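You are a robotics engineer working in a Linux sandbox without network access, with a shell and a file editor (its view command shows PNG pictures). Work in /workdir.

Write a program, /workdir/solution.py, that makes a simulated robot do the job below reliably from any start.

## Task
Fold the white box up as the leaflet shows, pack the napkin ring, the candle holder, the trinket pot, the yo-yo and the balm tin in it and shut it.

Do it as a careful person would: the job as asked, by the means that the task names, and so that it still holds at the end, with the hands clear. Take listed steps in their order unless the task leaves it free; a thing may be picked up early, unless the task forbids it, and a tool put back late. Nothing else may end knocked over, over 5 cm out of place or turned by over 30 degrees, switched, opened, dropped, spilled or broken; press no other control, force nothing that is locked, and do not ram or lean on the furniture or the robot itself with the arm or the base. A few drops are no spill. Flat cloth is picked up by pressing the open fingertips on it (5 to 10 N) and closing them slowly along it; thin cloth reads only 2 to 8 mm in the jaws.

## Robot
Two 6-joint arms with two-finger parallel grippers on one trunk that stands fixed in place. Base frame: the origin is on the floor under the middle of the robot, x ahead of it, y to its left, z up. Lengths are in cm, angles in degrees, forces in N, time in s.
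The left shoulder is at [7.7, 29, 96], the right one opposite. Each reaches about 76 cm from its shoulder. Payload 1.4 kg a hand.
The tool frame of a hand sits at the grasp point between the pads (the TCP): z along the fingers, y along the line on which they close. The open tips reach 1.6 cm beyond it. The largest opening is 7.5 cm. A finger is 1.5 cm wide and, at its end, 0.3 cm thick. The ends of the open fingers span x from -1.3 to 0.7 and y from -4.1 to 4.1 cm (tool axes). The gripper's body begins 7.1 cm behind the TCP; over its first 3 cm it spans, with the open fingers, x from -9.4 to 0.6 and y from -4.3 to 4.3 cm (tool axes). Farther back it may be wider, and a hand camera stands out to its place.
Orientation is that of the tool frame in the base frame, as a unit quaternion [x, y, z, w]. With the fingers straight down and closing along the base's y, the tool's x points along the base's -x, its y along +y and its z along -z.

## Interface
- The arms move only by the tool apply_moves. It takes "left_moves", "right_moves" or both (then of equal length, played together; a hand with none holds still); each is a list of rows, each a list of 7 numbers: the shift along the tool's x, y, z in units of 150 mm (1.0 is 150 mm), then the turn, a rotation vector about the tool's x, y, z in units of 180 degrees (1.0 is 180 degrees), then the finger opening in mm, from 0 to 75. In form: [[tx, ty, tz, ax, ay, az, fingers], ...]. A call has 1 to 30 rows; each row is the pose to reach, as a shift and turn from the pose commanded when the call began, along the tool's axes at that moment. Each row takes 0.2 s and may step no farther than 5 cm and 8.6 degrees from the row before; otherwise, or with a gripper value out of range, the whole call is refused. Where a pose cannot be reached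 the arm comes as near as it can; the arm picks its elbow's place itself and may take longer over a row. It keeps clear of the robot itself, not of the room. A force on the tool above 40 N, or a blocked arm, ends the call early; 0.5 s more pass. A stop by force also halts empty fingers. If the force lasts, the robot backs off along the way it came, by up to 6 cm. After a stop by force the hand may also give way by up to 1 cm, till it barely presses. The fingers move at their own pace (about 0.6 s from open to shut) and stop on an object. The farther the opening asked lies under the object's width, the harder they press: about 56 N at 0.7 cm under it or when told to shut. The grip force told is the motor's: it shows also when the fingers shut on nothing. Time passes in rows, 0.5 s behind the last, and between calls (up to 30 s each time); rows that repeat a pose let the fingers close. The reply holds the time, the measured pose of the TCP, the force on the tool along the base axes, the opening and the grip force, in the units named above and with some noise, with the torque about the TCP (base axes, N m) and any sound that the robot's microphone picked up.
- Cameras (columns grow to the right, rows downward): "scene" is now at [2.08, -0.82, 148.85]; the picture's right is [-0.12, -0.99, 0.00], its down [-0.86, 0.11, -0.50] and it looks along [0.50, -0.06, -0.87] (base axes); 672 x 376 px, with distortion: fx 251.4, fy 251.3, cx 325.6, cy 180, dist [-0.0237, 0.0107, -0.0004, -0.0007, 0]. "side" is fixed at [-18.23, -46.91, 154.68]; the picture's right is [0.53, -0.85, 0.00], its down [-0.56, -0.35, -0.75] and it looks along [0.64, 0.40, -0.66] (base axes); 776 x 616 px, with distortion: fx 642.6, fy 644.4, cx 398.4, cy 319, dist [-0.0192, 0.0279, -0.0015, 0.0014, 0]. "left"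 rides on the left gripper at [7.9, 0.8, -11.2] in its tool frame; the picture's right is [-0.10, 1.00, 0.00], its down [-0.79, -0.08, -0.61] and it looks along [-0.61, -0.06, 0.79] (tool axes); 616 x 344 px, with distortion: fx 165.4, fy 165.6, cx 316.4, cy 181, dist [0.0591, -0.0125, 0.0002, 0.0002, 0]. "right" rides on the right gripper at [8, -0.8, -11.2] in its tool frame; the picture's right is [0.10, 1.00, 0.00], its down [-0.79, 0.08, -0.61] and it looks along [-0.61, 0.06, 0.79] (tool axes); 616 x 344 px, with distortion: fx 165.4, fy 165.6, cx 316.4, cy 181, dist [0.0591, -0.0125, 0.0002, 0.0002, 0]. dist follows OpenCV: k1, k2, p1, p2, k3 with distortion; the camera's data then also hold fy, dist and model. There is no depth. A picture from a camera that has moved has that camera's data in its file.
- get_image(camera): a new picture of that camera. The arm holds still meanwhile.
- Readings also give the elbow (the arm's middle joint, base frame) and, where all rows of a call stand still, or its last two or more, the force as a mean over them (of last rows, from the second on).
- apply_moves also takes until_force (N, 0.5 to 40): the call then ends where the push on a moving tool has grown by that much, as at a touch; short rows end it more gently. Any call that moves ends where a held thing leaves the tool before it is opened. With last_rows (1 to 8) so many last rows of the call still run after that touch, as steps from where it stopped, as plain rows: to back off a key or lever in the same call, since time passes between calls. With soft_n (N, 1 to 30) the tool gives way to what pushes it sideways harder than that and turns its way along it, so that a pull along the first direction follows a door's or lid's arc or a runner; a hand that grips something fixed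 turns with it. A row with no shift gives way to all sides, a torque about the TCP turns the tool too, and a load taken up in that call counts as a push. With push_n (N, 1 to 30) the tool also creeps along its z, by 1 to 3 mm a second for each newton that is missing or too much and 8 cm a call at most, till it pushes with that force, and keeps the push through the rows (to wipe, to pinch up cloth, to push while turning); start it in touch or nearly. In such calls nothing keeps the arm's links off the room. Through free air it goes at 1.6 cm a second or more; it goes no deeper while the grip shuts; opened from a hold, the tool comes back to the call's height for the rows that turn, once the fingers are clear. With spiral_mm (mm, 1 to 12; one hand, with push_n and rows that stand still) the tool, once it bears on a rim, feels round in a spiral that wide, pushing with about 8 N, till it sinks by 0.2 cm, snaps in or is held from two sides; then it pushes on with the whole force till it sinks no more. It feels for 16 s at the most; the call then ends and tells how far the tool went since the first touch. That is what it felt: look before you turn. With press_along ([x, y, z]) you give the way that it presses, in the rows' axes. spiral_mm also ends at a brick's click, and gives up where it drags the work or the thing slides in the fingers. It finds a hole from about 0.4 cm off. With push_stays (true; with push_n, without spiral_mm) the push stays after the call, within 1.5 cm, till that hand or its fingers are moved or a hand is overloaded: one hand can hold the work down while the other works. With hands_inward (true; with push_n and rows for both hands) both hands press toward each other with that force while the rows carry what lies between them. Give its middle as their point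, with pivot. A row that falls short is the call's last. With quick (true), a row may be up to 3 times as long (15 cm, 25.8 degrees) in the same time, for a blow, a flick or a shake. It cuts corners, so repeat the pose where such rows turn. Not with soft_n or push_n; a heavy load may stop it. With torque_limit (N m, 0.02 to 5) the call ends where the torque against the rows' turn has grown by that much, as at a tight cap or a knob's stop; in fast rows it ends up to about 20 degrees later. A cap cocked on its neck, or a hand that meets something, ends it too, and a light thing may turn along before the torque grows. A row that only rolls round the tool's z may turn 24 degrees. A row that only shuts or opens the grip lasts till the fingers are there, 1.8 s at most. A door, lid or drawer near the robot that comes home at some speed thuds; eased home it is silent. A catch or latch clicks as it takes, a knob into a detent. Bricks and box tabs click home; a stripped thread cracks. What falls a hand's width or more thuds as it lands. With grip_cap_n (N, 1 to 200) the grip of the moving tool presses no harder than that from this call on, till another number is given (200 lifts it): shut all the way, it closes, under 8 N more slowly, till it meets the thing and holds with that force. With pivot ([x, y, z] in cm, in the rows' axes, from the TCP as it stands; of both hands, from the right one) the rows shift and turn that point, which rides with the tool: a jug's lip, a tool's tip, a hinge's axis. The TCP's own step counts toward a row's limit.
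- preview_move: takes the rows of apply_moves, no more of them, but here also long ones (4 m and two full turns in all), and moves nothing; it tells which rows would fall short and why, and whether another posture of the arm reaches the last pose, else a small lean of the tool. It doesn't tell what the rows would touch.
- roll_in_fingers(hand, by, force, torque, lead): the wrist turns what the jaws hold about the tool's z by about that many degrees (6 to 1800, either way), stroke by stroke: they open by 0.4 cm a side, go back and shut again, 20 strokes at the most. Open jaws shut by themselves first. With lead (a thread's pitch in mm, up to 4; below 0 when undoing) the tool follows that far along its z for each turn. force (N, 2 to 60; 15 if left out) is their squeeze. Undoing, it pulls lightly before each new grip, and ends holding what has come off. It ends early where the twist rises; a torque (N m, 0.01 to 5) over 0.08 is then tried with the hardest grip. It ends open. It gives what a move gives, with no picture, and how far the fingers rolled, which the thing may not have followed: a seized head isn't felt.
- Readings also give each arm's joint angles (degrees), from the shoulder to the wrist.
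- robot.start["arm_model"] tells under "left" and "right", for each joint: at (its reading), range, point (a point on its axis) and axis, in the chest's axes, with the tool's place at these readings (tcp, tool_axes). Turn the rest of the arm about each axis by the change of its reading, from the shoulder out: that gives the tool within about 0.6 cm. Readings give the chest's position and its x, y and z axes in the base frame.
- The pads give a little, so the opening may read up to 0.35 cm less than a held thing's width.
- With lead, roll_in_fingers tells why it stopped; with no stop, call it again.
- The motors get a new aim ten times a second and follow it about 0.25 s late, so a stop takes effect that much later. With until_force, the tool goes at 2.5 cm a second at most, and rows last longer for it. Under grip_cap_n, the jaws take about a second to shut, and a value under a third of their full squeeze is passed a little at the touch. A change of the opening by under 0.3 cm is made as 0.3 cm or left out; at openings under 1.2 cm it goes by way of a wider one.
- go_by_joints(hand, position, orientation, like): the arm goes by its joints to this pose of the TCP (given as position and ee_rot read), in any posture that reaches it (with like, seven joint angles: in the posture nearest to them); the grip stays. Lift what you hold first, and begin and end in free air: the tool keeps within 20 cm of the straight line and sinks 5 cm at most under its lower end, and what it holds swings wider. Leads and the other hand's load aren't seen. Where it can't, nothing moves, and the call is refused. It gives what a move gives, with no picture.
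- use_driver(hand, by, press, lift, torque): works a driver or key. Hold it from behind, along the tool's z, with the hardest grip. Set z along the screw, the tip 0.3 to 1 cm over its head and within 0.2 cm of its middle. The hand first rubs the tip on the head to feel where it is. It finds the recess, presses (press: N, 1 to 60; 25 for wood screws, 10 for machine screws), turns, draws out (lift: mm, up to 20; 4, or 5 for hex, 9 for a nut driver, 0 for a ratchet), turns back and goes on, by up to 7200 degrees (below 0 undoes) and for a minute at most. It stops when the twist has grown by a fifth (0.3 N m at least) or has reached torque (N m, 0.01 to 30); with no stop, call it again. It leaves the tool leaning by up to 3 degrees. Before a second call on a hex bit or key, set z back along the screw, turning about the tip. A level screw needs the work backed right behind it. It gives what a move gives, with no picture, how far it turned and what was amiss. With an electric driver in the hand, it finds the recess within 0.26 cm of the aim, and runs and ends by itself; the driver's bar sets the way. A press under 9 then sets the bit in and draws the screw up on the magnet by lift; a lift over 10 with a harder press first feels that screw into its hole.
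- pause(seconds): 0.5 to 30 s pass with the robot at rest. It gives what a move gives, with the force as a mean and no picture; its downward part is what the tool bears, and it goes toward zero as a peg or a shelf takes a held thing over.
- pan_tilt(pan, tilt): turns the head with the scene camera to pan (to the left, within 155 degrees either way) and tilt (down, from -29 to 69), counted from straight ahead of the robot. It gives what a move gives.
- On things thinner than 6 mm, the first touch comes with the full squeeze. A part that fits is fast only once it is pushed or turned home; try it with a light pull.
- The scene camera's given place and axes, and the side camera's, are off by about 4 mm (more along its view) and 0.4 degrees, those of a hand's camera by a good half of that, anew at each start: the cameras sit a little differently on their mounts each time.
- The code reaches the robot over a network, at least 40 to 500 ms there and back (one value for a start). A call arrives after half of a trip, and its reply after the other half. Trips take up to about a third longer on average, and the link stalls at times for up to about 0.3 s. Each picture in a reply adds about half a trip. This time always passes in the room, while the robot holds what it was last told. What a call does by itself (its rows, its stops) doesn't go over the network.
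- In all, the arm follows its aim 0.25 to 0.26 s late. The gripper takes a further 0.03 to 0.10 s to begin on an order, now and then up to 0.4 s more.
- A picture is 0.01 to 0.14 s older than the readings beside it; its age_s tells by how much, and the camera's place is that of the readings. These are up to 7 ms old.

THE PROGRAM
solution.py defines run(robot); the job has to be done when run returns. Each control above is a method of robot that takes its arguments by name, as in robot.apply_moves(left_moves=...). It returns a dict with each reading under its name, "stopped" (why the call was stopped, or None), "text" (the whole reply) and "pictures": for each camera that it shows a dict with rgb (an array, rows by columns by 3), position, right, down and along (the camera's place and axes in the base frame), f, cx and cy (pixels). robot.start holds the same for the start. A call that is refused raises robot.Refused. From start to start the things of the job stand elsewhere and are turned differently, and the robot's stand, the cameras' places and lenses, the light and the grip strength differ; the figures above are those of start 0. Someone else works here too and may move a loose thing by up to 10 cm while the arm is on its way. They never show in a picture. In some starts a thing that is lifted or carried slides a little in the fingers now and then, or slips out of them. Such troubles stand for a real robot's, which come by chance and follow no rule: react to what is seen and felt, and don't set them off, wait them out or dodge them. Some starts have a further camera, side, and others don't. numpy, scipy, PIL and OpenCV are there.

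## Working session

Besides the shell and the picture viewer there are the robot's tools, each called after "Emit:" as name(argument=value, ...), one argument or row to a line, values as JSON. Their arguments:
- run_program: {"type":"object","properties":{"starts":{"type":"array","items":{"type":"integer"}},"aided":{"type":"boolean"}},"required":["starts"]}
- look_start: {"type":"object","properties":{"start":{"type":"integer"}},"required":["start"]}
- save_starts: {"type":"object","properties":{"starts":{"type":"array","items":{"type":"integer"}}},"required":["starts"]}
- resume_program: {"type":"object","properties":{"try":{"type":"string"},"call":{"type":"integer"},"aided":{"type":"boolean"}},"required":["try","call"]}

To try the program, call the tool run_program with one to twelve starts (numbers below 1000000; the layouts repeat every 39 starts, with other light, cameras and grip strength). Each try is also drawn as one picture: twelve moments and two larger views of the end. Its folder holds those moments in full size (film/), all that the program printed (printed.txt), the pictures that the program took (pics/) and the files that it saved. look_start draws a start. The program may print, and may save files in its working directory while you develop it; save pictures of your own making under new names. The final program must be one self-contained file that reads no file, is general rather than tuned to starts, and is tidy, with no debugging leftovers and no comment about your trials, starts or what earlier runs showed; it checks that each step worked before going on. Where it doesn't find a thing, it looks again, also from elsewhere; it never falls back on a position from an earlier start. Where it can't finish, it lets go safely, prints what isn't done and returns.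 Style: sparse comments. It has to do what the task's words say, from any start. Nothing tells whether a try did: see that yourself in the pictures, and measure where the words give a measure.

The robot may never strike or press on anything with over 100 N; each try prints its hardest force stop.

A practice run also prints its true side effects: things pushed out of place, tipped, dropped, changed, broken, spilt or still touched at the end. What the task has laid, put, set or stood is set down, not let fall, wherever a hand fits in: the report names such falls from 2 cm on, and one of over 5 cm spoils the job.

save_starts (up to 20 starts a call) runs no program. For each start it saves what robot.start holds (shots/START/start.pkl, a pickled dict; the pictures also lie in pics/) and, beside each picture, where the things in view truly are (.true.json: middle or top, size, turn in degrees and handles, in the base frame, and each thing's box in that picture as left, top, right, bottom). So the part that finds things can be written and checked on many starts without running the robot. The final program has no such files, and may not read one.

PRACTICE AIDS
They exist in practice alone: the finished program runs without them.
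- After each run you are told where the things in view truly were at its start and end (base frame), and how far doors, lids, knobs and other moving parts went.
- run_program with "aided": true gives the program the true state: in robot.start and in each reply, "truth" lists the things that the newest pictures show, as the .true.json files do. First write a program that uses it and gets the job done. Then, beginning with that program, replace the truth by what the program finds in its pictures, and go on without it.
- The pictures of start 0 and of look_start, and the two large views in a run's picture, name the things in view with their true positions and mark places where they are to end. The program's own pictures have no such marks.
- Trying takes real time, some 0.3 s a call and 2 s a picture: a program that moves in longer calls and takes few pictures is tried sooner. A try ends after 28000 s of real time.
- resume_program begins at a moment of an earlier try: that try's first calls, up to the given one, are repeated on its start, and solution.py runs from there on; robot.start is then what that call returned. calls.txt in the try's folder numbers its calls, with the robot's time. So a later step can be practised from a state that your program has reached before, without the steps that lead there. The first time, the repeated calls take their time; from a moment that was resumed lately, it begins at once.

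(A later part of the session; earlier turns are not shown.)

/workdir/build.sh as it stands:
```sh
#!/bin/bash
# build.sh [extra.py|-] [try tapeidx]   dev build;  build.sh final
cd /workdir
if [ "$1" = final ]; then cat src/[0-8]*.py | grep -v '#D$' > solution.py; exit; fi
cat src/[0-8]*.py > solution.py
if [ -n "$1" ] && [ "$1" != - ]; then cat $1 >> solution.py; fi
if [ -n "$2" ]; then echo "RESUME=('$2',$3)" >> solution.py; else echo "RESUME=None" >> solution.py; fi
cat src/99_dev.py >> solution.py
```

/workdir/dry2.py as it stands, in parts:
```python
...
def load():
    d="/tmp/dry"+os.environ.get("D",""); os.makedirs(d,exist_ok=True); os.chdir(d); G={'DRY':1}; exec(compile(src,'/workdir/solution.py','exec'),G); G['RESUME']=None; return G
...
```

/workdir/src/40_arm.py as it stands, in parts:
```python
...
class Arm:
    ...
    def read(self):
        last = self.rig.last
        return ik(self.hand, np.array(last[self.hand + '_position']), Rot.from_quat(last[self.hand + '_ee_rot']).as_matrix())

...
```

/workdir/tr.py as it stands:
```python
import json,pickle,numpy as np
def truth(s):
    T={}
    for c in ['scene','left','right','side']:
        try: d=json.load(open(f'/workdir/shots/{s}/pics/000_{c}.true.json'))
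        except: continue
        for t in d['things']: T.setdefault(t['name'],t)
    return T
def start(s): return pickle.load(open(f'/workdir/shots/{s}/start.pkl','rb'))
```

```bash
cd /workdir && cat src/80_main.py src/99_dev.py dry3.py
```

```text
# ---------------------------------------------------------------- the job

# for work at the box's near side, far side and front: its least x, and its least distance from the leaflet
NEAR, FAR, FRONT = (38.2, 14), (37.4, 16.5), (38.2, 12.5)
SHUTTING_Y = -1.5
# panel: the side of the box that the hands need room on, where the left hand waits, where the right one holds
SWEEPS = {'side L': (NEAR, (-11, 8, 0, lean(-85, 30)), (4, -2, 78, 40)), 'side R': (FAR, (11, 10, 0, lean(-90, 30)), (-3, -2, 80, 38)),
          'wing L': (NEAR, (-11, 28, 0, lean(-85, 30)), (3, 17, 72, 29)), 'wing R': (FAR, (11, 30, 0, lean(-90, 30)), (-4, 16.5, 84, 31)),
          'flap': (NEAR, (0, 36, 0, lean(-45, 25)), (-4, 16.5, 84, 31))}


class Job(Closer):
    def __init__(self, robot):
        super().__init__(robot)
        self.room, self.folding_y, self.loose = None, 18., {}
        self.locked = self.lid_touched = False
        self.things, self.packed, self.carried = {}, {}, None

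    def survey(self):
        DEV.step('survey')  #D
        self.park(*self.arms)
        for pan, tilt in ((10, 60), (25, 55), (-5, 55)):
            self.call('pan_tilt', pan=pan, tilt=tilt)
            view = self.view('scene')
            if self.find_box(view, places(42, 15, 21, 33, 1.5), np.arange(-180, 180, 6)):
                break
        else:
            raise Failed('I cannot find the box')
        self.note_place(view)
        self.room = Room(view, self.box)
        self.learn_arm(self.left, 4)
        self.learn_arm(self.right, 5)
        self.room = Room(self.view('scene'), self.box)
        self.folding_y = np.clip(self.room.right + 43, 18, 21)

    def span(self, y, side):
        """The range of x in which the box leaves the hands room between the robot and the leaflet."""
        leaflet = self.room.far[abs(self.room.ys - y) < 9].min()
        high = min(41, leaflet - side[1])
        return min(side[0], high - 1.6), high

    def station(self, y, side, work_y=0):
        low, high = self.span(y + work_y, side)
        for _ in range(3):
            if low < self.box.c[0] < high and abs(self.box.c[1] - y) < 1.5 and abs(self.box.yaw) < 4:
                return
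            (self.tow if self.locked else self.drag)(max(low + .8, high - 2), y)
        raise Failed('the box does not slide into place')

    def clear_things(self):
        """Get the things out of the blank's way, and to where the right hand can take them."""
        y = self.folding_y
        first, last, _ = self.route(self.span(y, NEAR)[0] + .8, y)

        def clear(feet):
            aside = feet[:, 1] < y - np.interp(feet[:, 0], [26, 28, 39, 42], [27.5, 26.2, 26.2, 24.5])
            return aside & (np.min([box.distance(feet) for box in first + last], 0) > 4.2)

        def anywhere(feet):
            return (self.box.distance(feet) > 4.2) & (np.min([np.linalg.norm(feet - p, axis=1) for p in self.things.values()], 0) > 5)

        self.locate(list(THINGS))
        for _ in range(14):
            amiss = [name for name, foot in sorted(self.things.items(), key=lambda item: item[1][1])
                     if not clear(foot[None] - Y * .7)[0] or not self.best_grip(name, foot, [self.right], [TILTS[name]])]
            if not amiss:
                return
            if not any(self.shift(name, fits) for fits in (clear, anywhere) for name in amiss):
                break
        raise Failed(f'I cannot get the {amiss[0]} out of the way')

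    def lay_out(self):
        self.clear_things()
        self.station(self.folding_y, NEAR)
        self.park(*self.arms)
        self.look('scene')
        self.note_place(self.view('scene'))
        self.learn_arm(self.right, 4)
        self.learn_arm(self.left, 6)

    def station_for(self, name):
        side = FAR if name.endswith('R') else NEAR
        if name == 'flap' or 'wing' in name:
            self.station(SHUTTING_Y, side, 22)
        else:
            self.station(self.folding_y, side)

    def crease(self, name):
        if self.box.a[name] < LEAST_PRY[name]:
            self.station_for(name)
            self.park(self.right)
            self.pry(name)

    def fold(self, name, peak, least, hardest=28):
        for more in (0, 4, 7, 9):
            if self.box.a[name] < least:
                self.crease(name)
                self.station_for(name)
                self.hover(self.left, *self.box.pose(*SWEEPS[name][1]))
                self.steady(self.right, *SWEEPS[name][2])
                self.sweep(name, peak + more, hardest + more)
        if self.box.a[name] < least - 5:
            raise Failed(f'the {name} springs back')

    def turn_in(self, name):
        for gap in (1.6, 1.3, 1.2):
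            if self.box.a[name] < 77:
                self.station_for(name)
                if 'back' in name:
                    self.hover(self.left, *self.box.pose(0, 12, 0, lean(-75, 44)))
                    self.steady(self.right, 0, -5.5, 85, 35)
                else:
                    self.hover(self.right, *self.box.pose(0, -16, 0, lean(90, 44)))
                    self.steady(self.left, 0, 3.7, -88, 31)
                self.fold_ear(self.left if 'back' in name else self.right, name, gap)
        if self.box.a[name] < 70:
            raise Failed(f'the {name} springs back')

    def lock_front(self):
        if not self.locked:
            if self.box.a['front'] < 20:
                self.crease('inner')
            self.station(self.folding_y, FRONT)
            self.hover(self.right, *self.box.pose(0, -16, 0, lean(90, 44)), height=11)
            self.steady(self.left, 0, 3.7, -88, 31)
            self.look_at_sides()
            self.ease_out('side R')
            self.ease_out('side L')
            self.roll_front()
            self.seat_tabs()

    def put_in(self, name):
        self.station(self.folding_y - 10, FRONT)
        self.park(self.left)
        if name not in self.things:
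            if self.look_inside(name):
                return
            self.locate([name])
        self.pack(name)

    def shut(self):
        box = self.box
        if self.lid_touched:
            self.find_lid()
        if box.a['back'] + box.a['lid'] < 163:
            self.station(SHUTTING_Y, NEAR, 22)
            self.hover(self.left, *box.pose(0, 36, 0, roll(-37, 25)), height=11)
            if box.a['back'] + box.a['lid'] < 112:
                x, y, z = max(((*p[:2], p[2] + THINGS[name][1]) for name, p in self.packed.items()),
                              key=lambda top: 5 * top[2] - math.hypot(*top[:2]))
                self.steady(self.right, x, y, 88, 42, force=18, z=z)
            self.lid_touched = True
            if box.a['back'] < 35:
                self.lift_lid()
            self.raise_lid()
            self.bring_lid_over()
            self.tuck()
        self.press_shut()
        self.find_lid()
        if box.a['back'] < 82 or box.a['back'] + box.a['lid'] < 176:
            raise Failed('the lid does not stay shut')
        self.park(self.right)

    def let_go(self):
        if self.carried:
            (arm, p, R), self.carried = self.carried, None
            self.rise(arm, 8)
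            arm.swing(*self.above(arm, p, R, 8))
            arm.to(p, step=1, hold=2)
        self.withdraw()

    def attempt(self, step, *arguments):
        """Do a step; where it goes wrong, let go, look at the box anew and begin it again."""
        self.loose = {}
        for count in range(7):
            try:
                if count:
                    self.let_go()
                if count and self.room and not self.lid_touched:
                    self.look('scene', loose={name: (low, max(110, high)) for name, (low, high) in self.loose.items()})
                return step(*arguments)
            except Failed as why:
                log('  FAILED', repr(why))  #D
                DEV.failed()  #D
                reason = why
        raise reason

    def run(self):
        steps = [('find the box', self.survey), ('lay the blank out', self.lay_out)]
        steps += [(f'crease the {name}', self.crease, name) for name in ('inner', 'side R', 'side L')]
        steps += [(f'fold up the {name}', self.fold, name, 159, 82, 20) for name in ('side L', 'side R')]
        steps += [(f'turn in the {name}', self.turn_in, name) for name in EAR_AZIMUTHS]
        steps += [('lock the front wall', self.lock_front)]
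        steps += [(f'pack the {name}', self.put_in, name) for name in THINGS]
        steps += [(f'crease the {name}', self.crease, name) for name in ('flap', 'wing R', 'wing L')]
        steps += [(f'fold in the {name}', self.fold, name, 174, 88) for name in ('wing L', 'wing R')]
        steps += [('fold in the flap', self.fold, 'flap', 100, 42), ('shut the lid', self.shut)]
        for k, (_, step, *arguments) in enumerate(steps):
            try:
                self.attempt(step, *arguments)
            except Failed as why:
                print(f'Stopped because {why}. Not done: ' + '; '.join(text for text, *_ in steps[k:]))
                with contextlib.suppress(Failed):
                    self.let_go()
                return
        print('The box is folded, packed and shut.')


def run(robot):
    Job(robot).run()
import pickle, builtins, time, traceback
np.set_printoptions(precision=2,suppress=True,linewidth=200)
LOG=open('log.txt','w'); DRYRUN='DRY' in globals()
def log(*a): builtins.print(*a,file=LOG,flush=True)
TRUE={'front':'front wall','rim':'wall top','inner':'inner wall','back':'back wall','lid':'lid','flap':'lid flap','side L':'left side','side R':'right side','front ear L':'left front ear','front ear R':'right front ear','back ear L':'left back ear','back ear R':'right back ear','wing L':'left lid wing','wing R':'right lid wing'}
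class Dev:
    def __init__(s): s.T={}; s.shots=[]; s.tag=''; s.touch=(); s.n=0; s.rig=None; s.fresh=set()
    def note(s,r):
        for t in r.get('truth') or []: s.T[t['name'].replace('white box ','')]=t; s.fresh.add(t['name'].replace('white box ',''))
    def keep(s,pic,view,parts): s.shots.append(dict(n=s.n,tag=s.tag,p=view.p,R=view.R,slack=view.slack,told=view.told,box=(s.rig.box.c.copy(),s.rig.box.yaw,dict(s.rig.box.a)),arms=[(a.hand,a.read(),a.error.copy(),a.width) for a in s.rig.arms],T=dict(s.T)))
    def step(s,tag,*touch):
        if tag.startswith(globals().get('STOP','zz')): log('== STOP',s.rig.last['time_s']); raise RuntimeError('stop')
        s.tag=tag; s.touch=touch; log('==',tag,f"#{s.n} t={s.rig.last['time_s']:.0f} real={time.time()-s.t0:.0f}")
    def failed(s):
        s.fails=getattr(s,'fails',0)+1
        if s.fails>globals().get('MAXFAIL',6): raise RuntimeError('too many failures')
    def now(s,n): return s.T.get(TRUE[n],{}).get('now',float('nan'))
    def looked(s,cams,share,count,moved,names):
        b=s.rig.box; t=s.T.get('white box')
        log('  ',f'#{s.n} look',*[c[0] for c in cams],f'{share:.2f}/{count} moved {moved:.2f}',b.c[:2],f'{b.yaw:.1f}',*(['err',b.c[:2]-t['centre'][:2],f"{b.yaw-t['yaw']:.1f}"] if t else []),*[f'| {n} {b.a[n]:.0f} ({s.now(n)})' for n in names])
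    def thing(s,name,foot,score,tag):
        b=s.rig.box; t=s.T.get(name); w=s.T.get('white box')
        log('  ',f'#{s.n}',tag,name,foot,f'{score:.2f}',*(['err',foot[:2]-t['centre'][:2],'in box',(np.array(t['centre'])-w['centre'])@rot(Z,w['yaw']),'tilt',t['tilt']] if t and w else []))
    def say(s,tag,*names,arms=None):
        r=s.rig; log('    ',tag,*[f'{n} {s.now(n)}' for n in names],*[f"| {a.hand[0]} {r.box.local(a.pose()[0])} e{(a.pose()[0]-a.aim[0])@r.box.B} F{r.last[a.hand+'_wrist_force']} w{a.width} {r.last[a.hand+'_finger_force']}" for a in (arms or r.arms)],r.last.get('heard') or '')
DEV=Dev(); DEV.t0=time.time()
_init=Rig.__init__
def _init2(s,robot): DEV.rig=s; _init(s,robot)
Rig.__init__=_init2
class Tape:
    def __init__(s,robot):
        s.r=robot; s.Refused=robot.Refused; s.tape=[]; s.old=[]
        if RESUME: s.old=pickle.load(open(f'/workdir/runs/{RESUME[0]}/tape.pkl','rb'))[:RESUME[1]+1]
        s.start=s.old[0][2] if s.old else robot.start; s.tape.append(('start',{},s.start)); DEV.note(s.start)
    def __getattr__(s,name):
        def call(**kw):
            n=len(s.tape)
            if n<len(s.old):
                assert s.old[n][0]==name,(n,name,s.old[n][0]); r=s.old[n][2]
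                for k,v in kw.items():
                    if k.endswith('moves') and (np.shape(v)!=np.shape(s.old[n][1].get(k)) or abs(np.array(v)-s.old[n][1][k]).max()>.004): log('REPLAY DIFFERS',n)
            else: r=getattr(s.r,name)(**kw)
            s.tape.append((name,kw,r)); DEV.n=n; DEV.note(r); return r
        return call
_run=run
def run(robot):
    t=Tape(robot)
    try: _run(t)
    except Exception: log(traceback.format_exc()); print('CRASH')
    log('END real',round(time.time()-DEV.t0),'cpu',round(time.process_time()))
    if not DRYRUN: pickle.dump(t.tape,open('tape.pkl','wb')); pickle.dump(DEV.shots,open('shots.pkl','wb'))
# dry run of the whole job with vision stubbed; prints clearances per step
import sys,pickle,os,copy,numpy as np
from scipy.spatial import cKDTree
from dry2 import Fake,load,tr
Ls=pickle.load(open('/workdir/layouts.pkl','rb'))
SELF=[(0,.8,.3,5),(1,8.2,7.1,2.9),(2,1.5,.5,3),(3,-3.5,-5.8,6.7),(3,8.8,-12,1),(0,-23.8,1.6,9.3),(0,-5.5,-.7,4),(1,5.8,6.7,3.1),(2,-4.5,-2.4,3.6)]
SR=np.array([v[3] for v in SELF]); SK=np.array([v[0]==3 for v in SELF])
def one(s,only=None,quiet=False):
    G=load(); g=type('g',(),G); f=Fake(s); l=Ls[s]; Rig=G['Rig']; DEV=G['DEV']; rot=G['rot']; X,Y,Z=np.eye(3); TH=G['THINGS']
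    def find(self,*a): self.box.c[:2]=l['box'][:2]; self.box.yaw=l['box'][2]; return True
    def room(self,view,box):
        self.xs,self.ys=np.arange(10,90,.5),np.arange(-55,60,.5); grid=np.stack(np.meshgrid(self.xs,self.ys,[74.],indexing='ij'),-1)[:,:,0]
        x,y,a=l['leaf']; over=np.maximum(0,abs(self.ys-y)-20.6); self.far=np.minimum(90,x-(self.ys-y)*np.tan(np.radians(a))+over*5)
        top=(grid[...,0]>max(21,min(l['front'],l['box'][0]-11)))&(grid[...,1]>max(-41,l['right']))&(grid[...,0]<self.far); self.right=l['right']
        self.inland=G['distance_transform_edt'](top)/2; self.feet=grid[top&(grid[...,1]<40)]
    def look(self,*c,loose=None):
        for n in loose or {}:
            if DEV.tag.startswith('pry') and self.box.a[n]<10 and f.pried==DEV.tag: self.box.a[n]=22
            if DEV.tag.startswith('sweep') and n in DEV.tag and self.box.a[n]>40: self.box.a[n]=54 if n=='flap' else 91
            if DEV.tag.startswith('ease') and n in DEV.tag: self.box.a[n]=86
            f.pried=DEV.tag
        return 0
    def see(self,view,name,feet): self.things[name]=np.r_[l['items'][name],74.] if name not in f.was else feet[np.linalg.norm(feet-np.r_[f.was[name]],axis=1).argmin()]; f.seen.add(name); return True
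    f.seen=set(); f.was={}; _pick=G['Packer'].pick
    def pick(self,name,*a): f.was[name]=self.things[name]; _pick(self,name,*a)
    _shift=G['Packer'].shift
    def shift(self,name,*a):
        r=_shift(self,name,*a); f.was[name]=self.things[name]; return r
    G['Packer'].shift=shift
    G['Packer'].pick=pick
    def inside(self,name):
        self.hover(self.right,*self.box.pose(0,0,0,G['lean'](90,29)),grip=75,height=11); sx,sy,_=G['BERTHS'][list(TH).index(name)]; self.packed[name]=np.array([3.9*sx,4.2*sy,.3]); return True
    G['Packer'].look_inside=inside
    OFF=eval(os.environ.get('OFF','None')); _drag=G['Hands'].drag
    def drag(self,*a):
        _drag(self,*a)
        if OFF: self.box.c=self.box.c+[OFF[0],OFF[1],0]; self.box.yaw=OFF[2]
    G['Hands'].drag=drag
    G['Hands'].stroke=lambda self,tip,way:self.left.to(self.left.aim[0]+way*[1,1,0],step=.7)
    G['Closer'].find_lid=lambda *a:0
    f.pried=0; Rig.find_box=find; Rig.sight=lambda *a:1; Rig.look=look; Rig.view=lambda *a:0; G['Room'].__init__=room; G['Packer'].see=see; G['Packer'].holds=lambda *a:True
    def spheres(h,q):
        p,R,J,_=G['chain'](h,q); sg=G['SIDE'][h]; A=rot(Z,-sg*q[0])@rot(Y,q[1]+q[2]-90); W=A@rot(Y,q[3]); V=W@rot(Z,sg*(q[4]-90))
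        F=[(A,J[3]),(W,J[3]),(V,J[4]),(R,p)]; return np.array([F[k][1]+F[k][0]@[x,0,z] for k,x,z,r in SELF])
    OUT={}
    def hook(r,kw):
        j=DEV.rig; tag=DEV.tag
        for h in G['SIDE']:
            if h+'_moves' in kw and kw[h+'_moves'][-1][6]==0 and tag.startswith(('pry','lift')): r[h+'_width']=5.2 if tag[0]=='p' else .3
        if tag=='front' and kw['right_moves'][-1][6]==0: r['right_width']=1.2
        if tag=='seat': r['heard']='click, click' if j.right.grip==12.5 else ''
        if j.room is None or only is None or not tag.startswith(only): return
        o=OUT.setdefault(tag,{}); n=len(next(iter(DEV.chunk.values())))
        def note(k,d,w=''):
            if d<o.get(k,(99,))[0]: o[k]=(round(float(d),1),w)
        for i in range(n-1,-1,-2):
            P={};S={}
            for a in j.arms:
                q,w=(DEV.chunk[a.hand][i][7:],DEV.chunk[a.hand][i][6]/10) if a.hand in DEV.chunk else (a.q,a.grip/10)
                parts=a.parts(q,w); P[a.hand]=np.concatenate(parts[:6]); S[a.hand]=spheres(a.hand,q); H=P[a.hand]
                if a.hand not in DEV.chunk: continue
                m=np.minimum(q-G['LIMITS'][:,0],G['LIMITS'][:,1]-q); note('lim',m.min()/4,a.hand[0]+str(m.argmin()+1))
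                note('leaf',j.room.to_leaflet(np.concatenate(parts[:6]+parts[8:])),a.hand[0])
                note('plat',np.linalg.norm(np.maximum(0,np.c_[H[:,0]-17.3,abs(H[:,1])-45.5,abs(H[:,2]-86.5)-3]),axis=1).min(),a.hand[0])
                note('table',np.concatenate(parts[2:6])[:,2].min()-74,a.hand[0])
                b=copy.deepcopy(j.box); fr=b.frames()
                for nm,walls in zip(G['PANELS'],G['PANEL_WALLS']):
                    if nm not in DEV.touch and any(abs(b.a[x])>3 for x in G['lineage'](nm)):
                        Q=(H-fr[nm][1])@fr[nm][0]; note('box',np.hypot(np.maximum(0,(Q[:,:2]@walls[:,:2].T+walls[:,2]).max(1)),Q[:,2]).min()-.15,a.hand[0]+' '+nm)
                for nm,p in j.things.items():
                    if nm not in tag and abs(j.box.local(p)[:2]).max()>7.5 and p[2]<74.1 or tag.startswith('pack') and nm not in tag:
                        d=H-p; note('thing',np.maximum(np.hypot(d[:,0],d[:,1])-TH[nm][0],d[:,2]-TH[nm][1]).min(),a.hand[0]+' '+nm)
            note('hands',cKDTree(P['left']).query(P['right'],distance_upper_bound=9)[0].min())
            note('self',(np.linalg.norm(S['left'][:,None]-S['right'][None],axis=2)-SR[:,None]-SR[None]+50*(SK[:,None]&SK[None])).min())
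    f.hook=hook; G['print']=lambda *a:'Stopped' in a[0] and print(s,DEV.tag,a[0][:90]); G['run'](f); t=open('log.txt').read()
    for k,o in OUT.items():
        o=' '.join(f'{a} {d}({w})' for a,(d,w) in o.items() if d<LIMIT)
        if o: print(f'  {k:22}',o)
    print(s,'dry ok, t=',round(f.now['time_s']),'shifts',t.count('== shift'),'drags',t.count('== drag'),*[l for l in t.splitlines() if 'FAILED' in l][:2]) if 'Traceback' not in t else print(s,DEV.tag,[x.split(' in ')[-1] for x in t[t.index('Traceback'):].splitlines() if 'File' in x][3:],t.splitlines()[-3])
LIMIT=float(os.environ.get('LIMIT',1.5))
if __name__=='__main__':
    only=os.environ.get('ONLY'); only=None if only is None else tuple(only.split(','))
    for s in map(int,sys.argv[1:]): one(s,only)
```

```bash
cd /workdir && python3 - <<'E'
s=open('dry3.py').read()
s=s.replace("    G['Closer'].find_lid=lambda *a:0\n","    G['Closer'].find_lid=lambda *a:0; G['Closer'].look_at_lid=lambda self,states:self.box.a.update(back=90,lid=58)\n")
open('dry3.py','w').write(s)
E
./build.sh && time python3 dry3.py 15 21 12 36 4
```

```text
15 dry ok, t= 1257 shifts 3 drags 9
21 dry ok, t= 1047 shifts 4 drags 2   FAILED Failed('I cannot get the trinket pot out of the way')
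12 dry ok, t= 1013 shifts 3 drags 1
36 dry ok, t= 1010 shifts 3 drags 1
4 dry ok, t= 989 shifts 2 drags 1
real	0m25.865s
user	0m25.869s
sys	0m0.116s
```

```bash
cd /workdir && python3 dry3.py 15 >/dev/null; grep -E '^==|FAILED' log.txt | head -60; python3 dry3.py 21 >/dev/null; grep -E '^==|FAILED' log.txt | head -30; python3 -c "
import pickle
L=pickle.load(open('layouts.pkl','rb'))
for s in (15,21): print(s,L[s])"
```

```text
15 {'leaf': (np.float64(55.5), np.float64(26.5), np.float64(-12.0)), 'right': np.float64(-35.5), 'front': np.float64(15.0), 'box': (np.float64(37.4), np.float64(23.1), 3.0), 'items': {'napkin ring': [21.6, -7.1], 'candle holder': [20.7, -24.4], 'trinket pot': [50.8, -7.1], 'yo-yo': [32.3, -2.0], 'balm tin': [34.9, -18.7]}}
21 {'leaf': (np.float64(59.5), np.float64(32.0), np.float64(-10.5)), 'right': np.float64(-26.5), 'front': np.float64(19.0), 'box': (np.float64(36.3), np.float64(14.7), 39.0), 'items': {'napkin ring': [22.3, -16.3], 'candle holder': [21.5, -6.8], 'trinket pot': [19.8, 3.0], 'yo-yo': [50.1, -10.5], 'balm tin': [34.2, -8.6]}}grep: log.txt: No such file or directory
grep: log.txt: No such file or directory
```

```bash
cd /workdir && head -30 dry2.py | cut -c1-220
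```

```text
import sys,pickle,os,copy,numpy as np
from scipy.spatial.transform import Rotation as Rot
import tr
src=open('/workdir/solution.py').read()
class Fake:
    class Refused(Exception): pass
    def __init__(f,s):
        f.start=tr.start(s); f.start['truth']=list(tr.truth(s).values()); f.now=dict(f.start); f.now.pop('truth',0); f.pics=f.start['pictures']; f.hook=None
    def apply_moves(f,**kw):
        r=dict(f.now); r['stopped']=None
        for h in('left','right'):
            rows=kw.get(h+'_moves'); R=Rot.from_quat(r[h+'_ee_rot']); p=np.array(r[h+'_position'])
            if not rows: continue
            assert len(rows)<=30
            A=np.array([[0]*7]+rows); assert np.linalg.norm(np.diff(A[:,:3],axis=0),axis=1).max()*15<=5,'step'
            Q=Rot.from_rotvec(A[:,3:6]*np.pi); assert np.degrees((Q[:-1].inv()*Q[1:]).magnitude()).max()<=8.6,'turn'
            r[h+'_position']=list(p+R.apply(A[-1,:3]*15)); r[h+'_ee_rot']=list((R*Q[-1]).as_quat()); r[h+'_width']=A[-1,6]/10; n=len(rows)
        r['time_s']+=n*.2+.8; f.now=r
        if f.hook: f.hook(r,kw)
        return r
    def get_image(f,camera): return dict(pictures={camera:f.pics.get(camera)})
    def pause(f,seconds): return f.now
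    def pan_tilt(f,**k): return f.now
    def go_by_joints(f,**k): return f.now
def load():
    d="/tmp/dry"+os.environ.get("D",""); os.makedirs(d,exist_ok=True); os.chdir(d); G={'DRY':1}; exec(compile(src,'/workdir/solution.py','exec'),G); G['RESUME']=None; return G
if __name__=='__main__':
    for s in map(int,sys.argv[1:]):
        G=load(); f=Fake(s); T=tr.truth(s)['white box']
        def find(self,*a): self.box.c[:2]=T['centre'][:2]; self.box.yaw=T['yaw']; return True
```

```bash
cd /workdir && python3 dry3.py 15 >/dev/null; grep -E '^==|FAILED' /tmp/dry/log.txt | head -40; python3 dry3.py 21 >/dev/null; grep -E '^==|FAILED' /tmp/dry/log.txt | head -24
```

```text
== survey #0 t=0 real=0
== learn left #3 t=5 real=0
== learn right #9 t=21 real=0
== pick candle holder right -24 -37 #15 t=41 real=0
== shift candle holder to [ 28.5 -25. ] #19 t=50 real=0
== pick napkin ring right -34 -37 #26 t=63 real=1
== shift napkin ring to [ 29.  -10.5] #30 t=73 real=1
== pick yo-yo right 47 22 #37 t=86 real=1
== shift yo-yo to [38. -9.] #41 t=94 real=1
== drag 37.1 18.0 #48 t=106 real=1
== learn right #59 t=126 real=1
== learn left #65 t=147 real=1
== pry inner #73 t=171 real=1
== drag 34.6 18.0 #92 t=212 real=2
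== pry side R #100 t=225 real=2
== drag 37.1 18.0 #110 t=247 real=2
== pry side L #118 t=260 real=2
== steady right 4 -2 #130 t=286 real=2
== sweep side L #134 t=296 real=2
== drag 34.6 18.0 #148 t=323 real=2
== steady right -3 -2 #160 t=348 real=2
== sweep side R #164 t=358 real=2
== drag 37.1 18.0 #178 t=384 real=2
== steady right 0 -5.5 #190 t=411 real=2
== ear back ear L #194 t=421 real=2
== drag 34.6 18.0 #203 t=441 real=2
== steady right 0 -5.5 #215 t=467 real=3
== ear back ear R #219 t=477 real=3
== drag 37.1 18.0 #228 t=497 real=3
== steady left 0 3.7 #239 t=523 real=3
== ear front ear L #244 t=533 real=3
== drag 34.6 18.0 #253 t=553 real=3
== steady left 0 3.7 #264 t=579 real=3
== ear front ear R #269 t=590 real=3
== drag 38.6 18.0 #278 t=610 real=3
== steady left 0 3.7 #289 t=636 real=3
== ease side R #295 t=648 real=3
== ease side L #301 t=659 real=3
== front #307 t=669 real=3
== seat #317 t=694 real=4
== survey #0 t=0 real=0
== learn left #3 t=5 real=0
== learn right #9 t=22 real=0
== pick napkin ring right -20 -37 #15 t=41 real=1
== shift napkin ring to [ 28.5 -16. ] #19 t=51 real=1
== pick balm tin right 37 22 #26 t=62 real=1
== shift balm tin to [ 37. -11.] #30 t=71 real=1
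== pick candle holder right -4 -37 #37 t=82 real=2
== shift candle holder to [28.5 -8.5] #41 t=91 real=2
  FAILED Failed('I cannot get the trinket pot out of the way')
== pick trinket pot right 5 -37 #54 t=116 real=4
== shift trinket pot to [ 37. -20.] #58 t=127 real=4
== drag 39.0 18.0 #65 t=140 real=4
== steady right 6.5 -12.2 #74 t=156 real=5
== learn right #100 t=206 real=5
== learn left #106 t=226 real=5
== pry inner #114 t=250 real=5
== drag 38.2 18.0 #133 t=291 real=5
== pry side R #141 t=303 real=5
== pry side L #151 t=325 real=5
== steady right 4 -2 #164 t=351 real=5
== sweep side L #168 t=361 real=5
== steady right -3 -2 #183 t=390 real=5
== sweep side R #189 t=400 real=5
```

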